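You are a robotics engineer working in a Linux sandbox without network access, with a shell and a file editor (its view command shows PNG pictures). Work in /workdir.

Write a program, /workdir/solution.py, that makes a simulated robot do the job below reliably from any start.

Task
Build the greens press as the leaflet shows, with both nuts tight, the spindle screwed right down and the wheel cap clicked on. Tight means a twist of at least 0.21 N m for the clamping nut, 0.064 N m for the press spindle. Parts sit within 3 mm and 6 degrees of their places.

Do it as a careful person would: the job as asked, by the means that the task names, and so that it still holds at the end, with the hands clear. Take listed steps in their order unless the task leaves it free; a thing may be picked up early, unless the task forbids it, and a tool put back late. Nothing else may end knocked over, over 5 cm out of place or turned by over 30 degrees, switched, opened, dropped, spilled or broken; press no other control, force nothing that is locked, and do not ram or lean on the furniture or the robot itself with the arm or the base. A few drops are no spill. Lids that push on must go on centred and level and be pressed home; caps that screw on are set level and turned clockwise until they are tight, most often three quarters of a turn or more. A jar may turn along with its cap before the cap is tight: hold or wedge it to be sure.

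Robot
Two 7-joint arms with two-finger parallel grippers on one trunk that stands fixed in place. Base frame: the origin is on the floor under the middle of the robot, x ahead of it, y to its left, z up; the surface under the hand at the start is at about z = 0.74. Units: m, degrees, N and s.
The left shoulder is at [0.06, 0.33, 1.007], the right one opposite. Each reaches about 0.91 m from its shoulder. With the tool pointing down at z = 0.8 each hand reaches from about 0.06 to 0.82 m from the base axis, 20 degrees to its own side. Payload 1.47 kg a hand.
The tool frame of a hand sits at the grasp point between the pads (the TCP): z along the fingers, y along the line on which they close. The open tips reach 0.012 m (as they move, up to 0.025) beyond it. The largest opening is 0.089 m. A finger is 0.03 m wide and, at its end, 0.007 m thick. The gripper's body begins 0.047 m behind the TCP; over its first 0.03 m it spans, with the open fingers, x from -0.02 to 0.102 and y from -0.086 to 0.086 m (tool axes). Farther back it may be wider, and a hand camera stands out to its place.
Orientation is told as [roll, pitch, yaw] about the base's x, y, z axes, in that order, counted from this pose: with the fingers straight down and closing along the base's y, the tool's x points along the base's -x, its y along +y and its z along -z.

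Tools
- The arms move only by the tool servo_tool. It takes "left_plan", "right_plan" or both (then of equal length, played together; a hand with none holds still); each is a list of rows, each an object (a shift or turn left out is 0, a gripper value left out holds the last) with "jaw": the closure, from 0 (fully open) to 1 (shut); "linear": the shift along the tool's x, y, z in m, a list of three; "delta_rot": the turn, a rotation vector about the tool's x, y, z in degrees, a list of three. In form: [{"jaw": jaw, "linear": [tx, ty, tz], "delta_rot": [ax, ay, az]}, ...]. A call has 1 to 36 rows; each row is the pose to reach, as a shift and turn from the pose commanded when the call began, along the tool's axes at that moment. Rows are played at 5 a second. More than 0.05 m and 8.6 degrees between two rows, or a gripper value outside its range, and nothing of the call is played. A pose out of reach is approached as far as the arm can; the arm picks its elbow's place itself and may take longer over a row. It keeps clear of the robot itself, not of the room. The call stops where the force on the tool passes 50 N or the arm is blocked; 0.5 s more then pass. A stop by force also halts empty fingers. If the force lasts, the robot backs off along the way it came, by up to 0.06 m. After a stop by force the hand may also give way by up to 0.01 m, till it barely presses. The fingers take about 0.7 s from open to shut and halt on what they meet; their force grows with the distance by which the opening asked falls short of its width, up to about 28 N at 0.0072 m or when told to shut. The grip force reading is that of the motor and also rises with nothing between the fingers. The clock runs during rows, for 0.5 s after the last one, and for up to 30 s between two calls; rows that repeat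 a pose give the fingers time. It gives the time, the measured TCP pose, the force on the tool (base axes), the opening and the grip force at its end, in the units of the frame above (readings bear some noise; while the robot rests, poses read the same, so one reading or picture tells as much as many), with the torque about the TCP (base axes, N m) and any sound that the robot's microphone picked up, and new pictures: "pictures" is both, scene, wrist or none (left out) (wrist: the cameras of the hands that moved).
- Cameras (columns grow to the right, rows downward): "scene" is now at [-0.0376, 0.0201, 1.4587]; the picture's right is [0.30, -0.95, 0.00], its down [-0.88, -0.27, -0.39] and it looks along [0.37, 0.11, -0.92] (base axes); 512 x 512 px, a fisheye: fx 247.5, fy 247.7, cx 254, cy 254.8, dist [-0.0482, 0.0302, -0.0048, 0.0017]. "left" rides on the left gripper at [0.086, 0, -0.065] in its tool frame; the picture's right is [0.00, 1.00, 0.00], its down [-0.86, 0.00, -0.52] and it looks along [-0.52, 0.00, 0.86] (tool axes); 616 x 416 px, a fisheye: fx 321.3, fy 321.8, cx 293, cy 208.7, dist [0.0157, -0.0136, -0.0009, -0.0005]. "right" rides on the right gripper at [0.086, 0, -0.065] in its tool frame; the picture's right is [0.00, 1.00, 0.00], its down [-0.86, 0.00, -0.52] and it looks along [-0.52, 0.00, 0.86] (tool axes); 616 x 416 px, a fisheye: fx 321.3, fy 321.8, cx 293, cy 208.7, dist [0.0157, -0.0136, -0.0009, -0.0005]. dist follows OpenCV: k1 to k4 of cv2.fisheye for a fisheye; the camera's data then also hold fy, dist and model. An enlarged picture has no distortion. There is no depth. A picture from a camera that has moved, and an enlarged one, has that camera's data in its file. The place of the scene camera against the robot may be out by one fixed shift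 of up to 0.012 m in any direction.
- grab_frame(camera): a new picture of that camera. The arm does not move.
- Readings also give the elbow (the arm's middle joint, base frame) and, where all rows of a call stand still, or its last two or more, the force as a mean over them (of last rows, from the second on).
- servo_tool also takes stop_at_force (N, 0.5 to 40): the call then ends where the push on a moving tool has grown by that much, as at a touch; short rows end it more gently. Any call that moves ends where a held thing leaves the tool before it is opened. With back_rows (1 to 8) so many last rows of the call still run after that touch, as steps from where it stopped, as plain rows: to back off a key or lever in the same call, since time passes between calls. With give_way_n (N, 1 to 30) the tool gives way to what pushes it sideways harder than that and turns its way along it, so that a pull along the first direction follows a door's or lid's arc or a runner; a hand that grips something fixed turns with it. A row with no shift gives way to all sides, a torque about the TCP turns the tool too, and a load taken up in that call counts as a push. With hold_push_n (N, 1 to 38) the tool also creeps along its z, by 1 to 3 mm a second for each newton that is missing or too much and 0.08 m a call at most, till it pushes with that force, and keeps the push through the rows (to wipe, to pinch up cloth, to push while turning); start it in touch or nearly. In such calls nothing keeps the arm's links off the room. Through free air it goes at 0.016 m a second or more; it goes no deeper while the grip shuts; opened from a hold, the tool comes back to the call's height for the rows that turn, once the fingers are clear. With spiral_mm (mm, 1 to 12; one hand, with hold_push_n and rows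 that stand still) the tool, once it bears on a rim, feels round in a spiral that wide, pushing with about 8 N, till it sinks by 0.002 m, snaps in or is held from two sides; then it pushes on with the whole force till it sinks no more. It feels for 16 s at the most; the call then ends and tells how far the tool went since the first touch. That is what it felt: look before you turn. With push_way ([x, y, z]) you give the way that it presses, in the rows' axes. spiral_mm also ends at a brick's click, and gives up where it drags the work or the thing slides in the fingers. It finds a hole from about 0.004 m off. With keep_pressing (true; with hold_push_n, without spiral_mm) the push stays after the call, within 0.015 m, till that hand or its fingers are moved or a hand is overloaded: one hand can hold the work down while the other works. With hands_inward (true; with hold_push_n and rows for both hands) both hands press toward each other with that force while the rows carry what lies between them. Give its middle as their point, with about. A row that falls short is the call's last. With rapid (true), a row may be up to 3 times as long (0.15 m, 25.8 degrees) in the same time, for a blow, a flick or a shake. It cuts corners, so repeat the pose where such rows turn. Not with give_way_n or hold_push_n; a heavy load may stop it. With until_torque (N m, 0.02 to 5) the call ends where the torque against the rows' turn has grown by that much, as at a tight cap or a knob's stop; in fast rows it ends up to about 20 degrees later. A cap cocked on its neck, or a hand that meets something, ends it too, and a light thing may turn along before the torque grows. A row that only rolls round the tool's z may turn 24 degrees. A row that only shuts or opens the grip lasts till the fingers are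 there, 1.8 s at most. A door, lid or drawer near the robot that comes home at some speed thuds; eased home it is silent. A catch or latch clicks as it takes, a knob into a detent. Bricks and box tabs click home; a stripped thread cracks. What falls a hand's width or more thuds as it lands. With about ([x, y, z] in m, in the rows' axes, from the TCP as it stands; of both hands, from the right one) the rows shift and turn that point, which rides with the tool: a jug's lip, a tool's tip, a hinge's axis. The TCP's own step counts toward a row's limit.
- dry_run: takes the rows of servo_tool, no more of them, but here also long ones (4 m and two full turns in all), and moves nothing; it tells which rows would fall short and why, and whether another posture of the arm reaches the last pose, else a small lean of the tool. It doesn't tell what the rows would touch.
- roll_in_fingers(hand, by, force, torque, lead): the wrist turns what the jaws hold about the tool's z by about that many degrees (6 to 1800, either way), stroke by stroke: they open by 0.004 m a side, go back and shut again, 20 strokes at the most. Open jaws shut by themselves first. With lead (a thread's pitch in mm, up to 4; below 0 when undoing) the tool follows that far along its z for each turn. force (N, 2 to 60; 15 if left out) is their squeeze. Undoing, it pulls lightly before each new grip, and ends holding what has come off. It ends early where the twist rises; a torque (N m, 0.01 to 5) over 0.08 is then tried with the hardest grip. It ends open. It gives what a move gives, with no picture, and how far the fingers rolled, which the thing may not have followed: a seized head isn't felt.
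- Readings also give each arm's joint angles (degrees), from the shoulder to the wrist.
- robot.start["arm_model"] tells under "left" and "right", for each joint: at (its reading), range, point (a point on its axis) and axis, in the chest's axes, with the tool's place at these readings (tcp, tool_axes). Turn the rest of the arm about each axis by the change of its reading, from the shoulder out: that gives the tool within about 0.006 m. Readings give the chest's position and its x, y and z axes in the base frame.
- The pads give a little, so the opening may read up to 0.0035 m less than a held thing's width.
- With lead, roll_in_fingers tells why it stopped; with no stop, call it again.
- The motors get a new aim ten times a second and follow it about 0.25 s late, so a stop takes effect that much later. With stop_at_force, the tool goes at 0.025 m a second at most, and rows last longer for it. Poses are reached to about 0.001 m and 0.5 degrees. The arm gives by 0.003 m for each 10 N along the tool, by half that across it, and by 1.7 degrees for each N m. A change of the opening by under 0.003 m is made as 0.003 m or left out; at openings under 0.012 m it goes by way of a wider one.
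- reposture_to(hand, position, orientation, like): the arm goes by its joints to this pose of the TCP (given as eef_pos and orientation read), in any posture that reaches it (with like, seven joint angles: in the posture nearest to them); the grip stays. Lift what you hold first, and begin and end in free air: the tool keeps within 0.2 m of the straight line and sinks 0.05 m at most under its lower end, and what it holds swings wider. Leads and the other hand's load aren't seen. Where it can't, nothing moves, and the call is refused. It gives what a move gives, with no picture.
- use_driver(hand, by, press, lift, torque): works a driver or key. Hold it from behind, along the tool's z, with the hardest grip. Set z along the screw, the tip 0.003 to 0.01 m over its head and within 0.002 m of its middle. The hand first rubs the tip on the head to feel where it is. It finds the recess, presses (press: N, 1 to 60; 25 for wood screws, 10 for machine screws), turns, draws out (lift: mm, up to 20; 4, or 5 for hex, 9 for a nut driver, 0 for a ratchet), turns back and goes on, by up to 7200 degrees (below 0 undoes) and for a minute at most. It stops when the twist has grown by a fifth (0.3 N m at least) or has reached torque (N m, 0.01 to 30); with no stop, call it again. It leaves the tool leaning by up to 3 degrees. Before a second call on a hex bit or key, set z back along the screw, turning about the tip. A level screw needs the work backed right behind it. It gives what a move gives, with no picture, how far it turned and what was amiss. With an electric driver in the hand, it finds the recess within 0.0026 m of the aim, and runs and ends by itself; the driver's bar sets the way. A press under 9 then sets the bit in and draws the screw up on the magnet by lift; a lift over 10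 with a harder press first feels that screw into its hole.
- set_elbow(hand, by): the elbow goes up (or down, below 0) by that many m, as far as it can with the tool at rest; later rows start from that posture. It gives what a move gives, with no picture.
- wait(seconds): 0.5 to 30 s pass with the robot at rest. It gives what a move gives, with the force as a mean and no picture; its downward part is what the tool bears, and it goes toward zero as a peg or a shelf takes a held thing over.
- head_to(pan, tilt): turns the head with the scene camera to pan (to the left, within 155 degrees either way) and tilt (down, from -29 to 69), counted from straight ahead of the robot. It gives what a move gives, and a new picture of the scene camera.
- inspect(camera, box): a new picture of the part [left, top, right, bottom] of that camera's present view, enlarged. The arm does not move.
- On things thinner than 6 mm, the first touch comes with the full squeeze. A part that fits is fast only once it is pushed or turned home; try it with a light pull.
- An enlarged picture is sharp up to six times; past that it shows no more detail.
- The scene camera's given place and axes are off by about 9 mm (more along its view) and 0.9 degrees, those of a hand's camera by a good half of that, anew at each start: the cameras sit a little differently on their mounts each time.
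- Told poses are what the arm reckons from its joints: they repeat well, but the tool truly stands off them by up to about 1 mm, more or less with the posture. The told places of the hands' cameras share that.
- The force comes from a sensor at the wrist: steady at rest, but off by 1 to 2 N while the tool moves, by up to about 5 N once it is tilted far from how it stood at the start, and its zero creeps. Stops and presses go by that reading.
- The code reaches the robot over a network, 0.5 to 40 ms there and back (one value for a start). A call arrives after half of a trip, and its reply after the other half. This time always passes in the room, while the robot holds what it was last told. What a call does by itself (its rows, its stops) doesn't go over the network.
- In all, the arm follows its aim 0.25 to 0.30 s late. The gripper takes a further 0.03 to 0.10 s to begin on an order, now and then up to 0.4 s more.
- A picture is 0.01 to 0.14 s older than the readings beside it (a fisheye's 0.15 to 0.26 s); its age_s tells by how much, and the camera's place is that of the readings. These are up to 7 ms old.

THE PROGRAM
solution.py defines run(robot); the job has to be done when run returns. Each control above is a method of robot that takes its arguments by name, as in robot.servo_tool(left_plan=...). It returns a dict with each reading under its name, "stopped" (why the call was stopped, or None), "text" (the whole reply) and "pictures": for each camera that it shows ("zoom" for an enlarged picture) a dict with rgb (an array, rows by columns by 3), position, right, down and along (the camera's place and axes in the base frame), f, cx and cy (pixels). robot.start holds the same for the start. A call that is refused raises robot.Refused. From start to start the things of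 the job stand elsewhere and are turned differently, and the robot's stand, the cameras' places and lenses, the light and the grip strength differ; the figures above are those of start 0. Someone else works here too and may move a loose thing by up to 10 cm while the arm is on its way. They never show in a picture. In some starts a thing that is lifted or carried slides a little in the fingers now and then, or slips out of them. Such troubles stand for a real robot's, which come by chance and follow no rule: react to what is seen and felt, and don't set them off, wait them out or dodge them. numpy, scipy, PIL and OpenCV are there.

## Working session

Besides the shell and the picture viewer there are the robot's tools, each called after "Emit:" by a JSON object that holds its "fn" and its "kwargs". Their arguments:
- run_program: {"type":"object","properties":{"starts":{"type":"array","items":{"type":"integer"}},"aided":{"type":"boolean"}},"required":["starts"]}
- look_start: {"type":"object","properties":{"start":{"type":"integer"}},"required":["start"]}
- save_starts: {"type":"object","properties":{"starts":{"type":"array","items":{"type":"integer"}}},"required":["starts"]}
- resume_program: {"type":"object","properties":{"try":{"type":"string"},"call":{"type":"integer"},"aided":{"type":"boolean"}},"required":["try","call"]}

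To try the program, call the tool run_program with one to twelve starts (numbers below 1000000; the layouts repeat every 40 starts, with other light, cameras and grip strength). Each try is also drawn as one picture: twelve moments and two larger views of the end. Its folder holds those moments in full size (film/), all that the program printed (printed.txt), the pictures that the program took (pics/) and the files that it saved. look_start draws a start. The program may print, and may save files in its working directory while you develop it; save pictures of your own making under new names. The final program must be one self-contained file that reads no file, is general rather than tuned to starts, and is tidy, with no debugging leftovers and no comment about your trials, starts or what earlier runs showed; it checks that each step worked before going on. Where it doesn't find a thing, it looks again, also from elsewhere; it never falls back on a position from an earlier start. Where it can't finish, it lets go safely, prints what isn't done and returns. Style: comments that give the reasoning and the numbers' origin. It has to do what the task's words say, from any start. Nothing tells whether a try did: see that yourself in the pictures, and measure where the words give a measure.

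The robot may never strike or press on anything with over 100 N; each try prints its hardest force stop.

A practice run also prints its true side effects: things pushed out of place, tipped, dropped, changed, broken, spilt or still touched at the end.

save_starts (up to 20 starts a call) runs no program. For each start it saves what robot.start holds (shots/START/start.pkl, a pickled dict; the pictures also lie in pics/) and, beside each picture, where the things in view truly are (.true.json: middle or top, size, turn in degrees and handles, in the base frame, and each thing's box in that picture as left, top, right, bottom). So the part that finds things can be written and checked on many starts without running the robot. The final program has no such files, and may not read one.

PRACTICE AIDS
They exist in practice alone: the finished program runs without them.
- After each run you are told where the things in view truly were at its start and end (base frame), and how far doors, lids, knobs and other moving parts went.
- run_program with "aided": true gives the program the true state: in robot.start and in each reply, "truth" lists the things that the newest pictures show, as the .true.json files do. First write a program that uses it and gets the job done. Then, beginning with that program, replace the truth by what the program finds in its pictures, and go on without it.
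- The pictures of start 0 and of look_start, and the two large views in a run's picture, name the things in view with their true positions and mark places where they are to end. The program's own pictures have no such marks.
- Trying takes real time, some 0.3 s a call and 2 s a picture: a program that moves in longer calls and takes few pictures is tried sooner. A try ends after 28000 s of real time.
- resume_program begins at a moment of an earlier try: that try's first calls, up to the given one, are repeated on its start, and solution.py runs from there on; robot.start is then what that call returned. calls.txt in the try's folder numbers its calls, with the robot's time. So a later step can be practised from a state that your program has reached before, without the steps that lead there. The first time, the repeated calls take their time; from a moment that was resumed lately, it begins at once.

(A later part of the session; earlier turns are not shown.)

```bash
cd /workdir; cat src/p5_arm.py src/p6_plan.py
```

```text
# --------------------------------------------------------------------------
# The arms
# --------------------------------------------------------------------------

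OPEN = 0.089            # the largest opening
FLIP = turn("X", 180)   # from upright axes to those of a tool that points down
UPPER_ARM, FOREARM = 0.298, 0.351       # from the arm model
REACH = 0.92            # from a shoulder to the fingertips
LONGEST = 0.642         # shoulder to wrist: their sum, less a reserve
MARGIN = 0.02           # kept from everything on the way; the arm cuts corners by half of that
CRUISE = TABLE + 0.16   # an empty hand goes above any loose part, in case one has been moved


class Trouble(Exception):
    """A step went wrong; it may be tried again."""


def hand_pose(position, camera_way, tilt=0.0, roll=0.0):
    """A tool pose, told by the bearing from the fingers to the hand camera.

    A positive tilt swings the fingers toward that bearing, which lifts the camera."""
    return shift(*position) @ turn("ZYX", camera_way, -tilt, roll) @ FLIP


class Arm:
    def __init__(self, robot, side):
        self.robot, self.side = robot, side
        self.sign = 1 if side == "left" else -1
        self.shoulder = np.array([0.06, 0.33 * self.sign, 1.007])
        self.heard = []                         # the sounds that came with its moves
        self.read(robot.start)
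        self.lens = View(robot.start["pictures"][side])
        self.mount = inverse(self.pose) @ self.lens.told
        self.fix = np.eye(4)                    # from the told camera pose to the true one
        self.table_hue = None                   # as this camera sees it
        self.load, self.grip = None, None       # the thing held, and its pose in the tool's frame
        self.held_width = 0.0                   # the opening when it was gripped
        self.grip_support = 0.0                 # how well a picture then matched that pose

    def read(self, reply):
        """Take in the readings of a reply. Returns why the arm stopped early, if it did."""
        roll, pitch, yaw = reply[self.side + "_orientation"]
        self.pose = (shift(*reply[self.side + "_eef_pos"]) @ turn("ZYX", yaw, pitch, roll)
                     @ turn("Y", 180))
        self.width = reply[self.side + "_width"]
        self.force = np.array(reply[self.side + "_contact_force"])
        self.joints = np.array(reply[self.side + "_joint angles"])
        self.reply = reply
        self.heard += [line for line in reply["text"].splitlines() if line.startswith("heard")]
        return reply["stopped"]

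    # ---- reach

    def wrist(self, pose):
        """The wrist's centre: 247 mm behind the TCP and 76 mm inward (from the arm model)."""
        along = pose[:3, 2]
        flange = pose[:3, 3] - 0.247 * along
        inward = -heading(self.outward(flange))
        inward -= along * np.dot(inward, along)
        return flange + 0.076 * inward / (np.linalg.norm(inward) + 1e-9)

    def outward(self, point):
        return bearing(np.asarray(point) - self.shoulder)

    def stretch(self, pose):
        return float(np.linalg.norm(self.wrist(pose) - self.shoulder))

    def in_reach(self, pose):
        """The pose, with the fingers swung outward by a few degrees if the arm is too short otherwise."""
        axis = heading(self.outward(pose[:3, 3]) - 90)
        leaned = (frame(pose[:3, 3], (small(np.r_[0, 0, 0, axis * angle]) @ pose)[:3, :3]) for angle in range(10))
        return next((pose for pose in leaned if self.stretch(pose) < LONGEST), pose)

    def strain(self, pose):
        """How awkward a pose is, from about 0 (easy) to 3; infinite if it is out of reach."""
        span = self.wrist(pose) - self.shoulder
        stretch = np.linalg.norm(span)
        if not 0.2 < stretch < LONGEST:
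            return np.inf
        # With the elbow up, the forearm's axis dips under the line from shoulder to wrist.
        dip = np.arccos((stretch ** 2 + FOREARM ** 2 - UPPER_ARM ** 2) / (2 * stretch * FOREARM)) + 0.22
        slope = np.arcsin(span[2] / stretch) - dip
        level = heading(bearing(span)) @ pose[:3, :3]
        forearm = level * np.cos(slope) + pose[2, :3] * np.sin(slope)
        # The last two joints. The wrist may also bend backward, past straight.
        bend = np.degrees(np.arccos(np.clip(forearm[2], -1, 1)))
        twist = abs(bearing(forearm * np.sign(np.dot(forearm[:2], level[:2]))))
        if twist > 150:         # the joint ends at 175 degrees, and the elbow may stand aside
            return np.inf
        return (twist / 150) ** 2 + max(0, stretch - 0.59) / 0.04 + max(0, 20 - bend) / 40

    def cost(self, pose):
        """The strain, plus a penalty for a hand that doesn't point down."""
        _, tilt, roll = np.abs(self.angles(pose))
        return np.inf if max(tilt, roll) > 75 else self.strain(pose) + tilt / 70 + roll / 30

    def bulk(self):
        """The hand as it is now, in the terms that `balls` takes."""
        return (self.width,) if self.load is None else (self.width, self.load.shape, self.grip)

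    def balls(self, pose, opening, shape=None, grip=None):
        """Balls that fill the hand, the forearm and the load, in the base frame."""
        wrist = self.wrist(pose)
        parts = [carry_balls(pose, hand_balls(opening)),
                 [(*wrist + (self.shoulder - wrist) * share, 0.06) for share in (0, 0.15, 0.3, 0.45)]]
        if shape is not None:
            parts.append(np.c_[carry(pose @ grip, shape.body), np.zeros(len(shape.body))])
        return np.vstack(parts)

    # ---- paths

    def angles(self, pose):
        """Camera bearing, tilt and roll. The last joint is at mid range with the
        camera pointing outward, so the bearing is counted from there."""
        axes, middle = pose @ FLIP, self.outward(pose[:3, 3])
        tilt, roll = np.degrees([np.arcsin(np.clip(axes[2, 0], -1, 1)), np.arctan2(axes[2, 1], axes[2, 2])])
        return np.array([middle + wrap(bearing(axes[:3, 0]) - middle), tilt, roll])

    def line(self, start, end, step=0.03):
        """Rows from one pose to another; a row may be 50 mm and 8.6 degrees long."""
        a, b = self.angles(start), self.angles(end)
        count = int(max(1, np.ceil(np.linalg.norm(end[:3, 3] - start[:3, 3]) / step),
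                        np.ceil(np.abs(b - a).sum() / 7)))
        return [hand_pose(start[:3, 3] + (end[:3, 3] - start[:3, 3]) * i / count,
                          *(a + (b - a) * i / count)) for i in range(1, count + 1)]

    def raised(self, pose, things, margin, *hand):
        """The pose lifted until the hand (opening, load, grip) is clear of everything."""
        balls, lift = self.balls(pose, *hand), 0.0
        while (gap := clearance(balls + (0, 0, lift, 0), things)) < margin:
            lift += max(margin - gap, 4 * MM)
        return shift(z=lift) @ pose

    def route(self, goal, things, *hand):
        """Rows that lead to the goal over whatever is in the way, or None.

        Far out the arm can neither rise nor turn much, so it may draw in first."""
        def drawn_in(pose, limit):
            excess = np.linalg.norm((pose[:3, 3] - self.shoulder)[:2]) - limit
            return shift(*-max(0, excess) * heading(self.outward(pose[:3, 3]))) @ pose

        for limit in (1.0, 0.66, 0.58, 0.5, 0.42):
            stops = [self.pose, drawn_in(self.pose, limit), drawn_in(goal, limit), goal]
            path = [self.pose] + [pose for a, b in zip(stops, stops[1:]) if not np.allclose(a, b)
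                                 for pose in self.line(a, b)]
            gone = np.r_[0, np.cumsum([apart(a, b) for a, b in zip(path, path[1:])])]
            left, first, last = gone[-1] - gone, self.pose[2, 3], goal[2, 3]
            if len(hand) > 1:       # a load goes low, so that it comes to no harm if it falls
                level = np.max([first - gone, last - left, np.full(len(path), min(first, last))], axis=0)
            else:
                level = np.maximum(np.linspace(first, last, len(path)),
                                   np.minimum(np.minimum(first + gone, last + left), CRUISE))
            path = [shift(z=z - pose[2, 3]) @ pose for z, pose in zip(level, path)]
            lifts = np.array([self.raised(pose, things, MARGIN, *hand)[2, 3] for pose in path]) - level
            # Be up one row before each obstacle, and don't dive between two of them.
            needs = maximum_filter1d(np.where(lifts > 0, level + lifts, 0), 3)
            level = np.maximum(level, np.minimum(np.maximum.accumulate(needs),
                                                 np.maximum.accumulate(needs[::-1])[::-1]))
            path = [self.pose] + [shift(z=z - pose[2, 3]) @ pose for z, pose in zip(level, path)] + [goal]
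            rows = [pose for a, b in zip(path, path[1:]) if not np.allclose(a, b, atol=1e-5)
                    for pose in self.line(a, b, 0.04)]
            if all(self.stretch(pose) < LONGEST + 4 * MM for pose in rows):
                return rows + [goal]
        return None

    # ---- moving

    def play(self, poses, opening=None, **options):
        """Run through these poses. Returns why the arm stopped early, if it did.

        Rows are counted from the measured pose, so that no error is carried along."""
        while poses:
            steps = []
            for pose in poses[:36]:     # a call takes 36 rows, and turns of under half a circle
                steps.append(as_step(inverse(self.pose) @ pose))
                if np.linalg.norm(steps[-1][3:]) > 150:
                    break
            rows = [{"linear": s[:3].tolist(), "delta_rot": s[3:].tolist()} for s in steps]
            if opening is not None:
                rows[0]["jaw"] = float(np.clip(1 - opening / OPEN, 0, 1))
            if stopped := self.read(self.robot.servo_tool(**{self.side + "_plan": rows}, **options)):
                return stopped
            last, poses = poses[len(rows) - 1], poses[len(rows):]
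            miss = np.abs(as_step(inverse(last) @ self.pose))
            if poses and (miss[:3].max() > 5 * MM or miss[3:].sum() > 1.5):
                return "the arm fell short"
        return None

    def move(self, target, step=0.03, **options):
        rows = self.line(self.pose, target, step)
        return self.play(rows + rows[-1:], **options)

    def set_jaws(self, opening):
        self.play([self.pose], opening)

    def push(self, force, **options):
        """Press straight down with this force."""
        return self.play([self.pose] * 5, hold_push_n=force, push_way=(-self.pose[2, :3]).tolist(), **options)

    def holds(self, width):
        """Whether the opening fits a part of this width; the pads give by up to 3.5 mm."""
        return max(width - 4.5 * MM, 0.5 * MM) < self.width < width + 4 * MM

    def lost_load(self):
        return self.width < self.held_width - 3 * MM

    def travel(self, goal, things, opening=None):
        """Go to a pose in free air, over whatever stands between."""
        hand = (max(self.width, opening or 0), *self.bulk()[1:])
        rows = self.route(goal, [thing for thing in things if thing is not self.load], *hand)
        if rows is None:
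            raise Trouble(f"the {self.side} hand finds no way")
        stopped = self.play(rows, opening)
        if not stopped and np.linalg.norm(self.pose[:3, 3] - goal[:3, 3]) > 2 * MM:
            stopped = self.move(goal)
        if stopped or np.linalg.norm(self.pose[:3, 3] - goal[:3, 3]) > 5 * MM:
            raise Trouble(f"the {self.side} hand didn't arrive: {stopped}")
        # The elbow drifts sideways as the hand turns, and in the end a shoulder joint would run out.
        if abs(self.joints[2]) > 40:
            self.read(self.robot.set_elbow(hand=self.side, by=0.2))

    def twisted(self):
        """Whether the shoulder has flipped over, which leaves its joints close to their ends."""
        return abs(self.joints[2]) > 80

    def untwist(self):
        """Go to the same pose with the elbow up and the shoulder's joints near their middles."""
        self.read(self.robot.reposture_to(
            hand=self.side, position=self.reply[self.side + "_eef_pos"],
            orientation=self.reply[self.side + "_orientation"], like=[0, -25, 0, 120, 0, 85, 0]))

    def unwind(self):
        """Roll the last joint to the middle of its range; a pure roll may take 24 degrees a row."""
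        angle = self.joints[6] * self.sign
        count = int(abs(angle) / 20) + 1
        self.play([self.pose @ turn("Z", angle * (i + 1) / count) for i in range(count)])

    # ---- seeing

    def view(self, picture):
        return View(picture, self.fix, carry_balls(self.pose, hand_balls(self.width)))

    def settle(self):
        """A picture is a quarter of a second old, and then the arm was still up to 1 mm short."""
        self.read(self.robot.wait(seconds=0.5))

    def picture(self):
        self.settle()
        return self.view(self.robot.grab_frame(camera=self.side)["pictures"][self.side])

    def close_up(self, points, margin):
        """A picture of these points and a margin round them, enlarged as far as they fit into it."""
        self.lens.pose = self.pose @ self.mount @ self.fix
        pixels = self.lens.pixels(points)
        size = np.array(self.lens.rgb.shape[1::-1])
        low, high = np.clip(pixels.min(0), 0, size), np.clip(pixels.max(0), 0, size)
        # A sixfold enlargement is the most that adds detail.
        half = max((high - low).max() / 2 + margin * self.lens.scale(points.mean(0)), size[0] / 12)
        if half > 0.45 * size[1]:
            return self.picture()
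        middle = np.clip((low + high) / 2, half, size - half)
        box = [int(v) for v in np.r_[middle - half, middle + half]]
        self.settle()
        return self.view(self.robot.inspect(camera=self.side, box=box)["pictures"]["zoom"])


# --------------------------------------------------------------------------
# Choosing how to hold a part
# --------------------------------------------------------------------------

PAD = 15 * MM           # half the width of a finger
SLANTS = (0, 10, 20, 30, 40, 50, -15, -30)      # of the fingers against a part that stays upright
SLANTS_TO_FIT = (0, 10, 20, 30, -15, -30)       # a steep hand is surer when it has to push
ANY_SLANT = range(-120, 121, 10)
BACK = 0.06             # the fingers draw back this far from a part that is to fall over


class Grasp:
    """One way for an arm to hold a part. `hold` is the tool's pose in the part's frame."""

    def __init__(self, arm, thing, pinch, spin, slant, roomy):
        self.arm, self.thing, self.pinch, self.spin, self.roomy = arm, thing, pinch, spin, roomy
        self.opening = pinch.width + (16 if roomy else 8) * MM
        # Slanted pads reach down only with a corner, so a low part is taken near that corner.
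        tool, tip = hand_pose((0, 0, 0), 0, slant), tip_length(pinch.width)
        aside = -np.clip(slant / 30, -1, 1) * max(0, PAD - 1.2 * pinch.bite) * (abs(slant) < 55)
        contact = carry(tool, (aside, 0, tip - pinch.bite))
        lowest = carry(tool, [(-PAD, 0, tip), (PAD, 0, tip)])[:, 2].min()
        self.hold = (turn("Z", spin) @ pinch.base
                     @ shift(pinch.at[0] - contact[0], pinch.at[1], pinch.low - lowest) @ tool)
        self.pose = thing.pose @ self.hold
        self.clear = None

    def cost(self):
        lopsided, shallow = abs(self.pinch.at[0]) / 0.05, max(0, 1 - self.pinch.bite / 0.008)
        return self.arm.cost(self.pose) + lopsided + shallow + (0 if self.roomy else 0.5)

    def fits(self, things):
        """Whether the hand has room here, open and shut, and can rise from here with the part."""
        if self.clear is None:
            wide, shut = (self.arm.balls(self.pose, width) for width in (self.opening, self.pinch.width))
            both = np.vstack([wide, shut])
            both[both[:, 3] > 20 * MM, 3] += (10 if self.roomy else 0) * MM     # all but the fingers
            self.clear = (clearance(wide, [self.thing]) > 0.5 * MM
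                          and all(clearance(both + (0, 0, rise, 0), things) > 0.5 * MM
                                  for rise in (0, 0.02, 0.04, 0.07, 0.1))
                          and np.isfinite(self.arm.strain(self.arm.raised(
                              self.pose, things, MARGIN, self.pinch.width, self.thing.shape, inverse(self.hold)))))
        return self.clear


def plan_move(part, goal, arms, things, slants):
    """The easiest pair of grasps (pick, place) that takes a part to the goal pose, or None."""
    shape, there = part.shape, Thing(part.shape, goal)
    things = [thing for thing in things if thing is not part]
    upright = lean(part.pose) < 20 and lean(goal) < 20
    pairs = []
    pinches = shape.pinches[:1] if upright and shape in (SPINDLE, SLEEVE) else shape.pinches
    for arm, pinch, roomy in product(arms, pinches, (True, False)):
        for slant in (0,) if lean(pinch.base) else slants if upright else ANY_SLANT:
            picks, places = ([(cost, grasp) for spin in pinch.spins if np.isfinite(
                cost := (grasp := Grasp(arm, thing, pinch, spin, slant, roomy)).cost())]
                for thing in (part, there))
            # The part's symmetry lets it be put down turned by any multiple of its period.
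            period = max(1, shape.period)
            pairs += [(a + b, pick, place) for (a, pick), (b, place) in product(picks, places)
                      if (pick.spin - place.spin) % period == 0]
    pairs.sort(key=lambda pair: pair[0])
    return next(((pick, place) for _, pick, place in pairs if pick.fits(things) and place.fits(things)), None)



def plan_transfer(part, spots, arms, things):
    """The grasp that takes a part to one of these spots, and the pose in which it ends; or None."""
    for spot in spots:
        if moves := plan_move(part, spot, arms, things, SLANTS):
            return moves[0], moves[1].pose @ inverse(moves[0].hold)
    # What can't be stood up from where it lies is laid down nearer, pointing a better way.
    for spot in spots:
        options = []
        for rest, yaw in product((*part.shape.rests, *part.shape.falls), range(0, 360, 45)):
            between = Thing(part.shape, spot @ turn("Z", yaw) @ rest)
            if (20 < lean(rest) < 160 and (then := plan_move(between, spot, arms, things, SLANTS))
                    and (first := plan_move(part, between.pose, arms, things, SLANTS))):
                options.append(first + then)
        if options:
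            pick, place, *_ = min(options, key=lambda grasps: sum(grasp.cost() for grasp in grasps))
            return pick, place.pose @ inverse(pick.hold)
    return None


def plan_tumble(part, spots, arms, things):
    """The grasp that turns an overturned part furthest toward upright, and where to let it go; or None.

    So close to the table the hand can turn by little more than a right angle. That is enough:
    let go a few mm up, the part drops onto its side or its foot, whichever is nearer."""
    shape, options = part.shape, []
    for arm, pinch, slant, roomy in product(arms, shape.rescues, range(-30, 71, 10), (True, False)):
        picks = [(cost, pick) for spin in pinch.spins
                 if np.isfinite(cost := (pick := Grasp(arm, part, pinch, spin, slant, roomy)).cost())]
        for tilt in range(-35, 76, 10) if picks else ():
            tool = hand_pose((0, 0, 0), 0, tilt)
            load = Thing(shape, tool @ inverse(picks[0][1].hold))
            balls = carry_balls(tool, hand_balls(pinch.width))
            drop = max(0, load.foot()[2] - (balls[:, 2] - balls[:, 3]).min() + 2 * MM)
            merit = max(10, lean(load.pose)) / 15 + drop / (4 * MM) + abs(tilt - 20) / 70
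            options += [(cost + merit, pick, shift(z=drop) @ shift(*-load.foot()) @ tool) for cost, pick in picks]
    for _, pick, tool in sorted(options, key=lambda option: option[0]):
        if pick.fits(things):
            arm = pick.arm
            poses = [spot @ turn("Z", way) @ tool for spot in spots for way in range(0, 360, 20)]
            for pose in sorted((pose for pose in poses if np.isfinite(arm.cost(pose))), key=arm.cost):
                if all(clearance(arm.balls(pose @ shift(z=-back), pick.opening), things) > 0 for back in (0, BACK)):
                    return pick, pose @ inverse(pick.hold)
    return None
```

```bash
cd /workdir; cat src/p7_cell.py
```

```text
# --------------------------------------------------------------------------
# The workplace: finding parts, picking them up and putting them down
# --------------------------------------------------------------------------

# What to look for and how many. Things of a rare colour or a large size come first,
# so that they can't be mistaken for the later ones.
KIT = {BEAM: 2, WHEEL: 1, STAND: 1, DISH: 1, PLATE: 1, CUP: 1, TRIVET: 1, LEAFLET: 1,
       SLEEVE: 2, BLOCK: 1, BUSH: 1, NUT: 2, WASHER: 2, CAP: 1, SPINDLE: 1, SPACER: 2}
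# From these places, a third of a metre up, the hand cameras see all that the hands reach.
LOOKOUTS = {"right": [(0.72, -0.22), (0.42, -0.2)],
            "left": [(0.42, 0.55), (0.7, 0.55), (0.69, 0.18), (0.44, 0.18)]}
# Where a camera is checked from: height, bearing and distance aside. Turning the hand shows up an
# error in the camera's place, going aside one in its roll, and coming closer one in its aim.
FAR = [(0.23, -110, -0.07), (0.23, 0, 0), (0.23, 110, 0.07)]        # high enough to clear the rods
NEAR = [(0.055, -110, 0), (0.11, 0, -0.07), (0.055, 0, 0), (0.11, 0, 0.07), (0.055, 110, 0)]
SEEN = 0.45         # the share of its edges that a thing must show to count as being there
GLIMPSED = 0.3      # the same for a part that has just been felt to be there
TOUCH = 5           # N: well above the force reading's noise, well below what the pads hold


class Workplace:
    def __init__(self, robot):
        self.robot = robot
        self.arms = [Arm(robot, "right"), Arm(robot, "left")]
        self.things = []        # everything known to be on the table
        self.loose = []         # those of them that are still to be fitted
        self.strays = set()     # the kinds of part that have gone missing
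        self.survey, self.rounds = None, 0

    # ---- taking turns

    def park(self, arm):
        """Move a hand up and out to its own side, clear of the table and the other arm."""
        home = hand_pose((0.33, 0.55 * arm.sign, 1.1), 40 * arm.sign)
        if apart(arm.pose, home) > 0.02:
            arm.travel(home, self.things, OPEN)
        if arm.twisted():
            arm.untwist()

    def go(self, arm, pose, opening=None):
        for other in self.arms:
            if other is not arm or (arm.twisted() and arm.load is None):
                self.park(other)
        arm.travel(pose, self.things, opening)

    def others(self, part):
        return [thing for thing in self.things if thing is not part]

    # ---- looking over the table

    def look_round(self, arm):
        """Pictures of the arm's side of the table; each round sees it from a new angle."""
        swing = (0, 1, -1)[self.rounds % 3]
        views = []
        for x, y in LOOKOUTS[arm.side]:
            self.go(arm, hand_pose((x - 0.02 * abs(swing), y + 0.05 * swing, 1.08), -20 * swing, 24), OPEN)
            views.append(arm.picture())
        arm.table_hue = np.median([view.table_hue() for view in views], axis=0)
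        return views

    def calibrate(self, arm, thing, stations, span):
        """Correct the hand camera's pose by views of a flat part. Returns whether it worked."""
        views, middle = [], thing.pose[:3, 3]
        for height, way, aside in stations:
            way += arm.outward(middle)
            pose = hand_pose(middle + aside * heading(way + 90) + (0, 0, height), way)
            self.go(arm, arm.raised(pose, self.things, MARGIN, OPEN))
            views.append(arm.close_up(thing.points(), 2 * span + 2 * MM))
            views[-1].hidden_by = self.others(thing)
        fix, pose, agreed = calibrate(views, thing, span)
        if agreed:
            arm.fix, thing.pose = arm.fix @ fix, pose
        return agreed

    def take_stock(self):
        """Calibrate the cameras and find everything."""
        views, marks = [], {}
        for arm in self.arms:
            arm.unwind()
        for arm in self.arms:
            while arm not in marks:
                own = self.look_round(arm)
                survey = Survey(own)
                # A hand that points down reaches 0.65 m with ease.
                area = survey.within([arm.shoulder], 0.65)
                flat = (thing for shape in (WHEEL, BEAM, TRIVET)
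                        for score, thing in survey.detect(shape, [], area) if score > 0.35)
                mark = next((thing for thing in flat if self.calibrate(arm, thing, FAR, 12 * MM)), None)
                if mark is not None:
                    marks[arm] = mark
                elif self.rounds < 3:
                    self.rounds += 1
                else:
                    raise Trouble(f"the {arm.side} camera finds no part to check itself on")
            for view in own:
                view.correct(arm.fix)
            views += own
        self.list_kit(views)
        # Now that the obstacles are known, the cameras can be checked from close by.
        for arm, mark in reversed(marks.items()):
            flat = sorted((thing for thing in self.loose if thing.shape in (WHEEL, BEAM)),
                          key=lambda thing: apart(thing.pose, mark.pose))
            any(self.calibrate(arm, thing, NEAR, 2 * MM) for thing in flat
                if np.linalg.norm((thing.middle() - arm.shoulder)[:2]) < 0.68)

    def missing(self, shape):
        return KIT[shape] - sum(thing.shape.name == shape.name for thing in self.things)

    def list_kit(self, views=(), hints=None):
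        """Find all that is missing. A faint match counts only after looks from more angles."""
        views = list(views)
        for looks, least in enumerate((0.3, 0.22, 0.15)):
            if looks or not views:
                self.rounds += 1
                views += [view for arm in self.arms for view in self.look_round(arm)]
            self.survey = Survey(views)
            for shape in filter(self.missing, KIT):
                if shape in self.strays:
                    self.hunt(shape, (hints or {}).get(shape, ()))
                else:
                    for _ in range(self.missing(shape)):
                        self.pick_out(shape, least)
            if not any(self.missing(shape) for shape in KIT if shape not in (LEAFLET, BLOCK)):
                return

    def detect(self, shape, *stray):
        stands = [thing.middle() for thing in self.things if thing.shape is STAND]
        # The leaflet matters only if it stands by the press, anything else if it is in reach.
        area = (self.survey.within(stands, 0.4) if shape is LEAFLET and stands
                else self.survey.within([arm.shoulder for arm in self.arms], REACH))
        known = [thing for thing in self.things if not (shape is SLEEVE and thing.shape is PEG)]
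        return self.survey.detect(shape, known, area, *stray)

    def pick_out(self, shape, least):
        """Add the likeliest thing of this shape to the known ones, if it scores at least this."""
        for score, thing in self.detect(shape)[:1]:
            # Of mere obstacles, rather one too many. Many things in a room are grey like the spindle.
            if score > {LEAFLET: 0.15, BLOCK: 0.15, SPINDLE: 1.6 * least}.get(shape, least):
                self.add(thing)

    def hunt(self, shape, hints):
        """Follow the best leads to a stray part; only a close look tells which is true."""
        for _, thing in self.detect(shape, True, hints)[:5]:
            if self.missing(shape) and self.examine(thing):
                self.add(thing)

    def add(self, thing):
        self.things.append(thing)
        if thing.shape.pinches:
            self.loose.append(thing)
        on_rack = lean(thing.pose) < 5 and abs(thing.pose[2, 3] - TABLE - 8 * MM) < 4 * MM
        if thing.shape is SLEEVE and on_rack and not any(
                other.shape is STAND and apart(thing.pose, other.pose) < 0.14 for other in self.things):
            self.things.append(Thing(PEG, standing(*thing.pose[:2, 3])))

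    def forget(self, thing):
        self.things, self.loose = self.others(thing), [part for part in self.loose if part is not thing]

    def find(self, shape, hints=()):
        """The loose things of this shape. If one is missing, the table is looked over again."""
        if self.missing(shape):
            for part in self.loose:     # whatever moved it may have moved others as well
                self.forget(part)
            if shape.pinches:
                self.strays.add(shape)
            self.list_kit(hints={shape: hints})
        known = [thing for thing in (self.loose if shape.pinches else self.things) if thing.shape is shape]
        if not known:
            raise Trouble(f"the {shape.name} is nowhere to be seen")
        return known

    # ---- looking closely

    def measure(self, views, thing, span, turns=0):
        """The pose of a thing that rests where it is thought to, give or take `span`, and its support."""
        for view in views:
            view.hidden_by = self.others(thing)
        # The two edges of a thin wall are easily mixed up, so a poor match is sought anew
        # from a little nearer and farther.
        results = []
        for dz in (0, 2 * MM, -2 * MM):
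            guess = search(views, thing.shape, shift(z=dz) @ thing.pose, span, thing.likely_turns(turns))
            results.append(fit(views, thing.shape, guess, [0.003, 0.003, 0.001, 0, 0, 3 if turns else 0]))
            if results[-1][1] > 0.75:
                break
        pose, support = max(results, key=lambda result: result[1])
        # One picture tells the distance poorly, so go along the line of sight to the known height.
        seen = carry(pose, views[0].edges(thing.shape, pose)[0] if support else [(0, 0, 0)])
        ray = seen.mean(0) - views[0].pose[:3, 3] if len(seen) else np.array([0, 0, -1])
        return shift(*ray * (thing.pose[2, 3] - pose[2, 3]) / ray[2]) @ pose, support

    def examine(self, part):
        """Look at a part's place from two sides and find out how it lies. Returns whether it is there."""
        middle = part.middle()

        def vantage(arm, way):
            poses = [hand_pose(middle, arm.outward(middle) + way, tilt) for tilt in (0, 15, 30, 45)]
            poses = [pose @ shift(z=max(0.1, CRUISE - middle[2]) / pose[2, 2]) for pose in poses]
            return min((arm.raised(pose, self.things, MARGIN, OPEN) for pose in poses), key=arm.cost)

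        plans = {arm: [vantage(arm, way) for way in (-50, 50)] for arm in self.arms}
        arm, views = min(plans, key=lambda arm: sum(map(arm.cost, plans[arm]))), []
        for pose in plans[arm]:
            if np.isfinite(arm.cost(pose)):
                self.go(arm, pose, OPEN)
                views.append(arm.close_up(middle[None], 0.03 + max(part.shape.radius, part.shape.height / 2)))
                views[-1].hidden_by = self.others(part)
        pose = identify(views, part.shape, part.foot(), arm.table_hue) if views else None
        if pose is None or any(Thing(part.shape, pose).overlaps(other, 0.35) for other in self.others(part)):
            return False
        part.pose = pose
        return True

    def relocate(self, part):
        if not self.examine(part):
            self.forget(part)
            raise Trouble(f"the {part.shape.name} is gone from its place")

    def hover(self, arm, pose, part):
        """Above a grasp: the open hand is clear of everything and its tips are over the part."""
        top = carry(part.pose, part.shape.body)[:, 2].max()
        tips = carry(pose, [(x, 0, tip_length(OPEN)) for x in (-PAD, PAD)])[:, 2].min()
        pose = shift(z=max(0, top + MARGIN - tips)) @ pose
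        return arm.in_reach(arm.raised(pose, self.things, MARGIN, OPEN))

    def sight(self, grasp):
        """Go above a part and measure it. Returns whether it lies as the grasp expects."""
        arm, part = grasp.arm, grasp.thing
        expected, above = part.pose, self.hover(arm, grasp.pose, part)
        self.go(arm, above, OPEN)
        pose, support = self.measure([arm.close_up(part.points(), 15 * MM)], part, 10 * MM, 8)
        if support > SEEN:
            part.pose = pose
        else:
            self.relocate(part)
        as_expected = np.abs(part.points() - carry(expected, part.shape.body)).max() < 8 * MM
        if as_expected and support <= SEEN:
            self.go(arm, above, OPEN)
        return as_expected

    def feel_load(self, arm, view):
        """Check how the part lies in the fingers. Returns whether it has slid."""
        part = arm.load
        part.pose = arm.pose @ arm.grip
        pose, support = self.measure([view], part, 3 * MM, 1)
        if apart(pose, part.pose) < 0.8 * MM and support > arm.grip_support - 0.2:
            return False
        # Between the pads it can only sink, swing about the line on which they close, and droop.
        pads = frame(carry(arm.pose, (0, 0, 0.015))) @ turn("Z", bearing(arm.pose[:3, 1]) - 90)
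        pose, support = max((fit([view], part.shape, shift(z=-drop * MM) @ part.pose,
                                 [0.0003, 0.0002, 0.004, 1, 6, 0], 4 * MM, pads) for drop in (0, 4, 8)),
                            key=lambda result: result[1])
        if support > SEEN:
            part.pose, arm.grip, arm.grip_support = pose, inverse(arm.pose) @ pose, support
        return True

    # ---- handling

    def take(self, grasp):
        """Come down on a part from above, shut the fingers on it and lift it clear."""
        arm, part, width = grasp.arm, grasp.thing, grasp.pinch.width
        target = part.pose @ grasp.hold
        above = frame(np.r_[target[:2, 3], arm.pose[2, 3]], target[:3, :3])
        arm.set_jaws(grasp.opening)
        arm.play(arm.line(arm.pose, above) + arm.line(above, target, 5 * MM) + [target], stop_at_force=TOUCH)
        if arm.pose[2, 3] - target[2, 3] > 2 * MM:
            raise Trouble(f"the fingers met something on their way to the {part.shape.name}")
        arm.set_jaws(0)
        if not arm.holds(width):
            raise Trouble(f"the fingers shut to {arm.width / MM:.0f} mm on the {part.shape.name}")
        # The pads have centred the part between them; while it still rests, its height is sure.
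        grip = inverse(arm.pose) @ part.pose
        grip[1, 3] = inverse(grasp.hold)[1, 3]
        part.pose = arm.pose @ grip
        pose, support = self.measure([arm.close_up(part.points(), 6 * MM)], part, 3 * MM, 2)
        arm.load, arm.held_width, arm.grip_support = part, arm.width, support
        # A bowl that is held by its wall is seen too much from the side to be measured well.
        arm.grip = inverse(arm.pose) @ pose if support > SEEN and part.shape not in (DISH, CUP) else grip
        stopped = arm.move(arm.raised(arm.pose, self.others(part), MARGIN, *arm.bulk()), 0.015)
        if stopped or arm.lost_load():
            raise Trouble(f"the {part.shape.name} didn't come along: {stopped}")

    def aim_at(self, arm, seat, mate):
        """Carry the load above its seat and line it up, by one picture of both it and its mate.

        Returns the seat as that picture shows it."""
        part = arm.load
        self.go(arm, arm.raised(seat @ inverse(arm.grip), self.others(part), MARGIN, *arm.bulk()))
        part.pose = arm.pose @ arm.grip
        view = arm.close_up(np.vstack([part.points(), carry(seat, part.shape.body)]), 12 * MM)
        self.feel_load(arm, view)
        if mate is not None:
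            pose, support = self.measure([view], mate, 3 * MM)
            if support > SEEN:
                seat = pose @ inverse(mate.pose) @ seat
        arm.move(shift(z=part.pose[2, 3] - seat[2, 3]) @ seat @ inverse(arm.grip))
        return seat

    def lower(self, arm, seat):
        """Lower the load to its seat; where it catches on a rim, feel for the way in."""
        part, goal, free = arm.load, seat @ inverse(arm.grip), arm.force
        # A wide part touches early, since it hangs up to two degrees askew.
        slack = 2 * MM + part.shape.radius / 28
        for force in [TOUCH] + [2 * TOUCH] * 5:     # a part on a rod rubs a little
            before = arm.pose[2, 3]
            arm.move(shift(z=-MM) @ goal, 3 * MM, stop_at_force=force)
            if before - arm.pose[2, 3] < 1.5 * MM and arm.pose[2, 3] - goal[2, 3] > slack:
                # A tight fit takes a firm push; the pads hold 25 N.
                push, spiral = (25, 2) if part.shape in (BUSH, CAP) else (8, 4)
                arm.push(push, spiral_mm=spiral)
            if arm.lost_load():
                raise Trouble(f"the {part.shape.name} left the fingers")
            if arm.pose[2, 3] - goal[2, 3] < slack:
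                return
            # The arm gives by 0.15 mm a newton across the tool; going that way ends the rubbing.
            goal[:2, 3] = arm.pose[:2, 3]
            arm.move(shift(*(arm.force - free)[:2] * 0.15 * MM) @ arm.pose)
        raise Trouble(f"the {part.shape.name} sticks {(arm.pose[2, 3] - goal[2, 3]) / MM:.0f} mm above its seat")

    def let_go(self, arm, seat, opening, least=GLIMPSED):
        """Open the fingers, rise, and measure where the part has come to rest."""
        part, arm.load = arm.load, None
        part.pose = frame(np.r_[(arm.pose @ arm.grip)[:2, 3], seat[2, 3]], seat[:3, :3])
        arm.set_jaws(opening)
        arm.move(self.hover(arm, arm.pose, part), 0.015)
        arm.set_jaws(OPEN)
        pose, support = self.measure([arm.close_up(part.points(), 10 * MM)], part, 4 * MM, 4)
        if support > least:
            part.pose = pose
        else:
            self.relocate(part)

    def set_down(self, arm, spot, opening, tumble=False):
        """Put the load on the bare table and let go at the first touch; more pushing would tip it."""
        part, goal = arm.load, spot @ inverse(arm.grip)
        self.go(arm, arm.raised(goal, self.others(part), MARGIN, *arm.bulk()))
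        arm.move(shift(z=-4 * MM) @ goal, 2 * MM, stop_at_force=TOUCH)
        if arm.lost_load():
            raise Trouble(f"the {part.shape.name} left the fingers")
        if not tumble:
            return self.let_go(arm, spot, opening, SEEN)
        part.pose, arm.load = shift(z=TABLE - Thing(part.shape, spot).foot()[2]) @ spot, None
        arm.set_jaws(opening)
        arm.move(shift(z=3 * MM) @ arm.pose @ shift(z=-BACK), 5 * MM)
        arm.move(arm.raised(arm.pose, self.things, MARGIN, OPEN), 0.015)
        self.relocate(part)

    def put_on(self, arm, seat, opening, mate, drop):
        """Put the load on its seat, or let it go `drop` above."""
        part = arm.load
        seat = self.aim_at(arm, seat, mate)
        self.lower(arm, shift(z=drop) @ seat)
        if drop:
            # A long part swings between the pads before the wrist feels that one end has caught.
            self.feel_load(arm, arm.close_up(carry(arm.pose @ arm.grip, part.shape.body), 0))
            if lean(part.pose) > 2:
                raise Trouble(f"the {part.shape.name} has caught at one end")
        self.let_go(arm, seat, opening)

    def recover(self):
        """After a mishap, get both hands empty and up in the clear."""
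        for arm in self.arms:
            if arm.load is not None and arm.lost_load():
                self.forget(arm.load)
                arm.load = None
            if arm.load is not None:
                arm.move(arm.raised(arm.pose, self.others(arm.load), MARGIN, *arm.bulk()), 0.01)
                self.put_aside(arm)
            else:
                arm.set_jaws(min(OPEN, arm.width + 8 * MM))
                arm.move(arm.raised(shift(z=0.01) @ arm.pose, self.things, MARGIN, OPEN), 0.015)

    def put_aside(self, arm):
        """Set the load down on a free place of the table, with the grip that the hand has on it."""
        part, opening = arm.load, arm.width + 10 * MM
        for spot, rest in product(self.spare_places(part), (np.eye(4), *part.shape.rests)):
            seats = [spot @ turn("Z", yaw) @ rest for yaw in range(0, 360, 30)]
            seat = min(seats, key=lambda seat: arm.cost(seat @ inverse(arm.grip)))
            pose = seat @ inverse(arm.grip)
            if np.isfinite(arm.cost(pose)) and clearance(arm.balls(pose, opening), self.others(part)) > 0:
                return self.set_down(arm, seat, opening)
        raise Trouble(f"there is no room to put the {part.shape.name} down")

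    def spare_places(self, part):
        """Free places on the table for this part, those first that are nearest to both shoulders."""
        survey = self.survey
        size = max(part.shape.radius, part.shape.height / 2)
        room = np.minimum(survey.room(self.others(part)), survey.inland - 0.02)
        far = np.max([np.linalg.norm(survey.grid - arm.shoulder[:2], axis=2) for arm in self.arms], axis=0)
        cost = np.where(room > min(size + 0.015, 0.09), np.abs(far - 0.58) - room, np.inf)
        for _ in range(5):
            cell = np.unravel_index(cost.argmin(), cost.shape)
            if np.isfinite(cost[cell]):
                yield standing(*survey.grid[cell])
                cost[np.linalg.norm(survey.grid - survey.grid[cell], axis=2) < 0.07] = np.inf

    def bring_closer(self, part, seat, arm):
        """Make one move after which the arm can better take the part to its seat.

        What the arm can't take as it lies is stood upright where it can."""
        shape, others = part.shape, self.others(part)
        spots = [spot for spot in self.spare_places(part)
                 if plan_move(Thing(shape, spot), seat, [arm], others, SLANTS_TO_FIT)]
        tumble = bool(shape.rescues) and lean(part.pose) > 20
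        plan = (plan_tumble if tumble else plan_transfer)(part, spots, self.arms, others)
        if plan is None:
            self.forget(part)       # it, or something next to it, may have been seen wrongly
            raise Trouble(f"no hand can take the {shape.name} to its place")
        pick, end = plan
        if self.sight(pick):
            self.take(pick)
            self.set_down(pick.arm, end, pick.opening, tumble)
```

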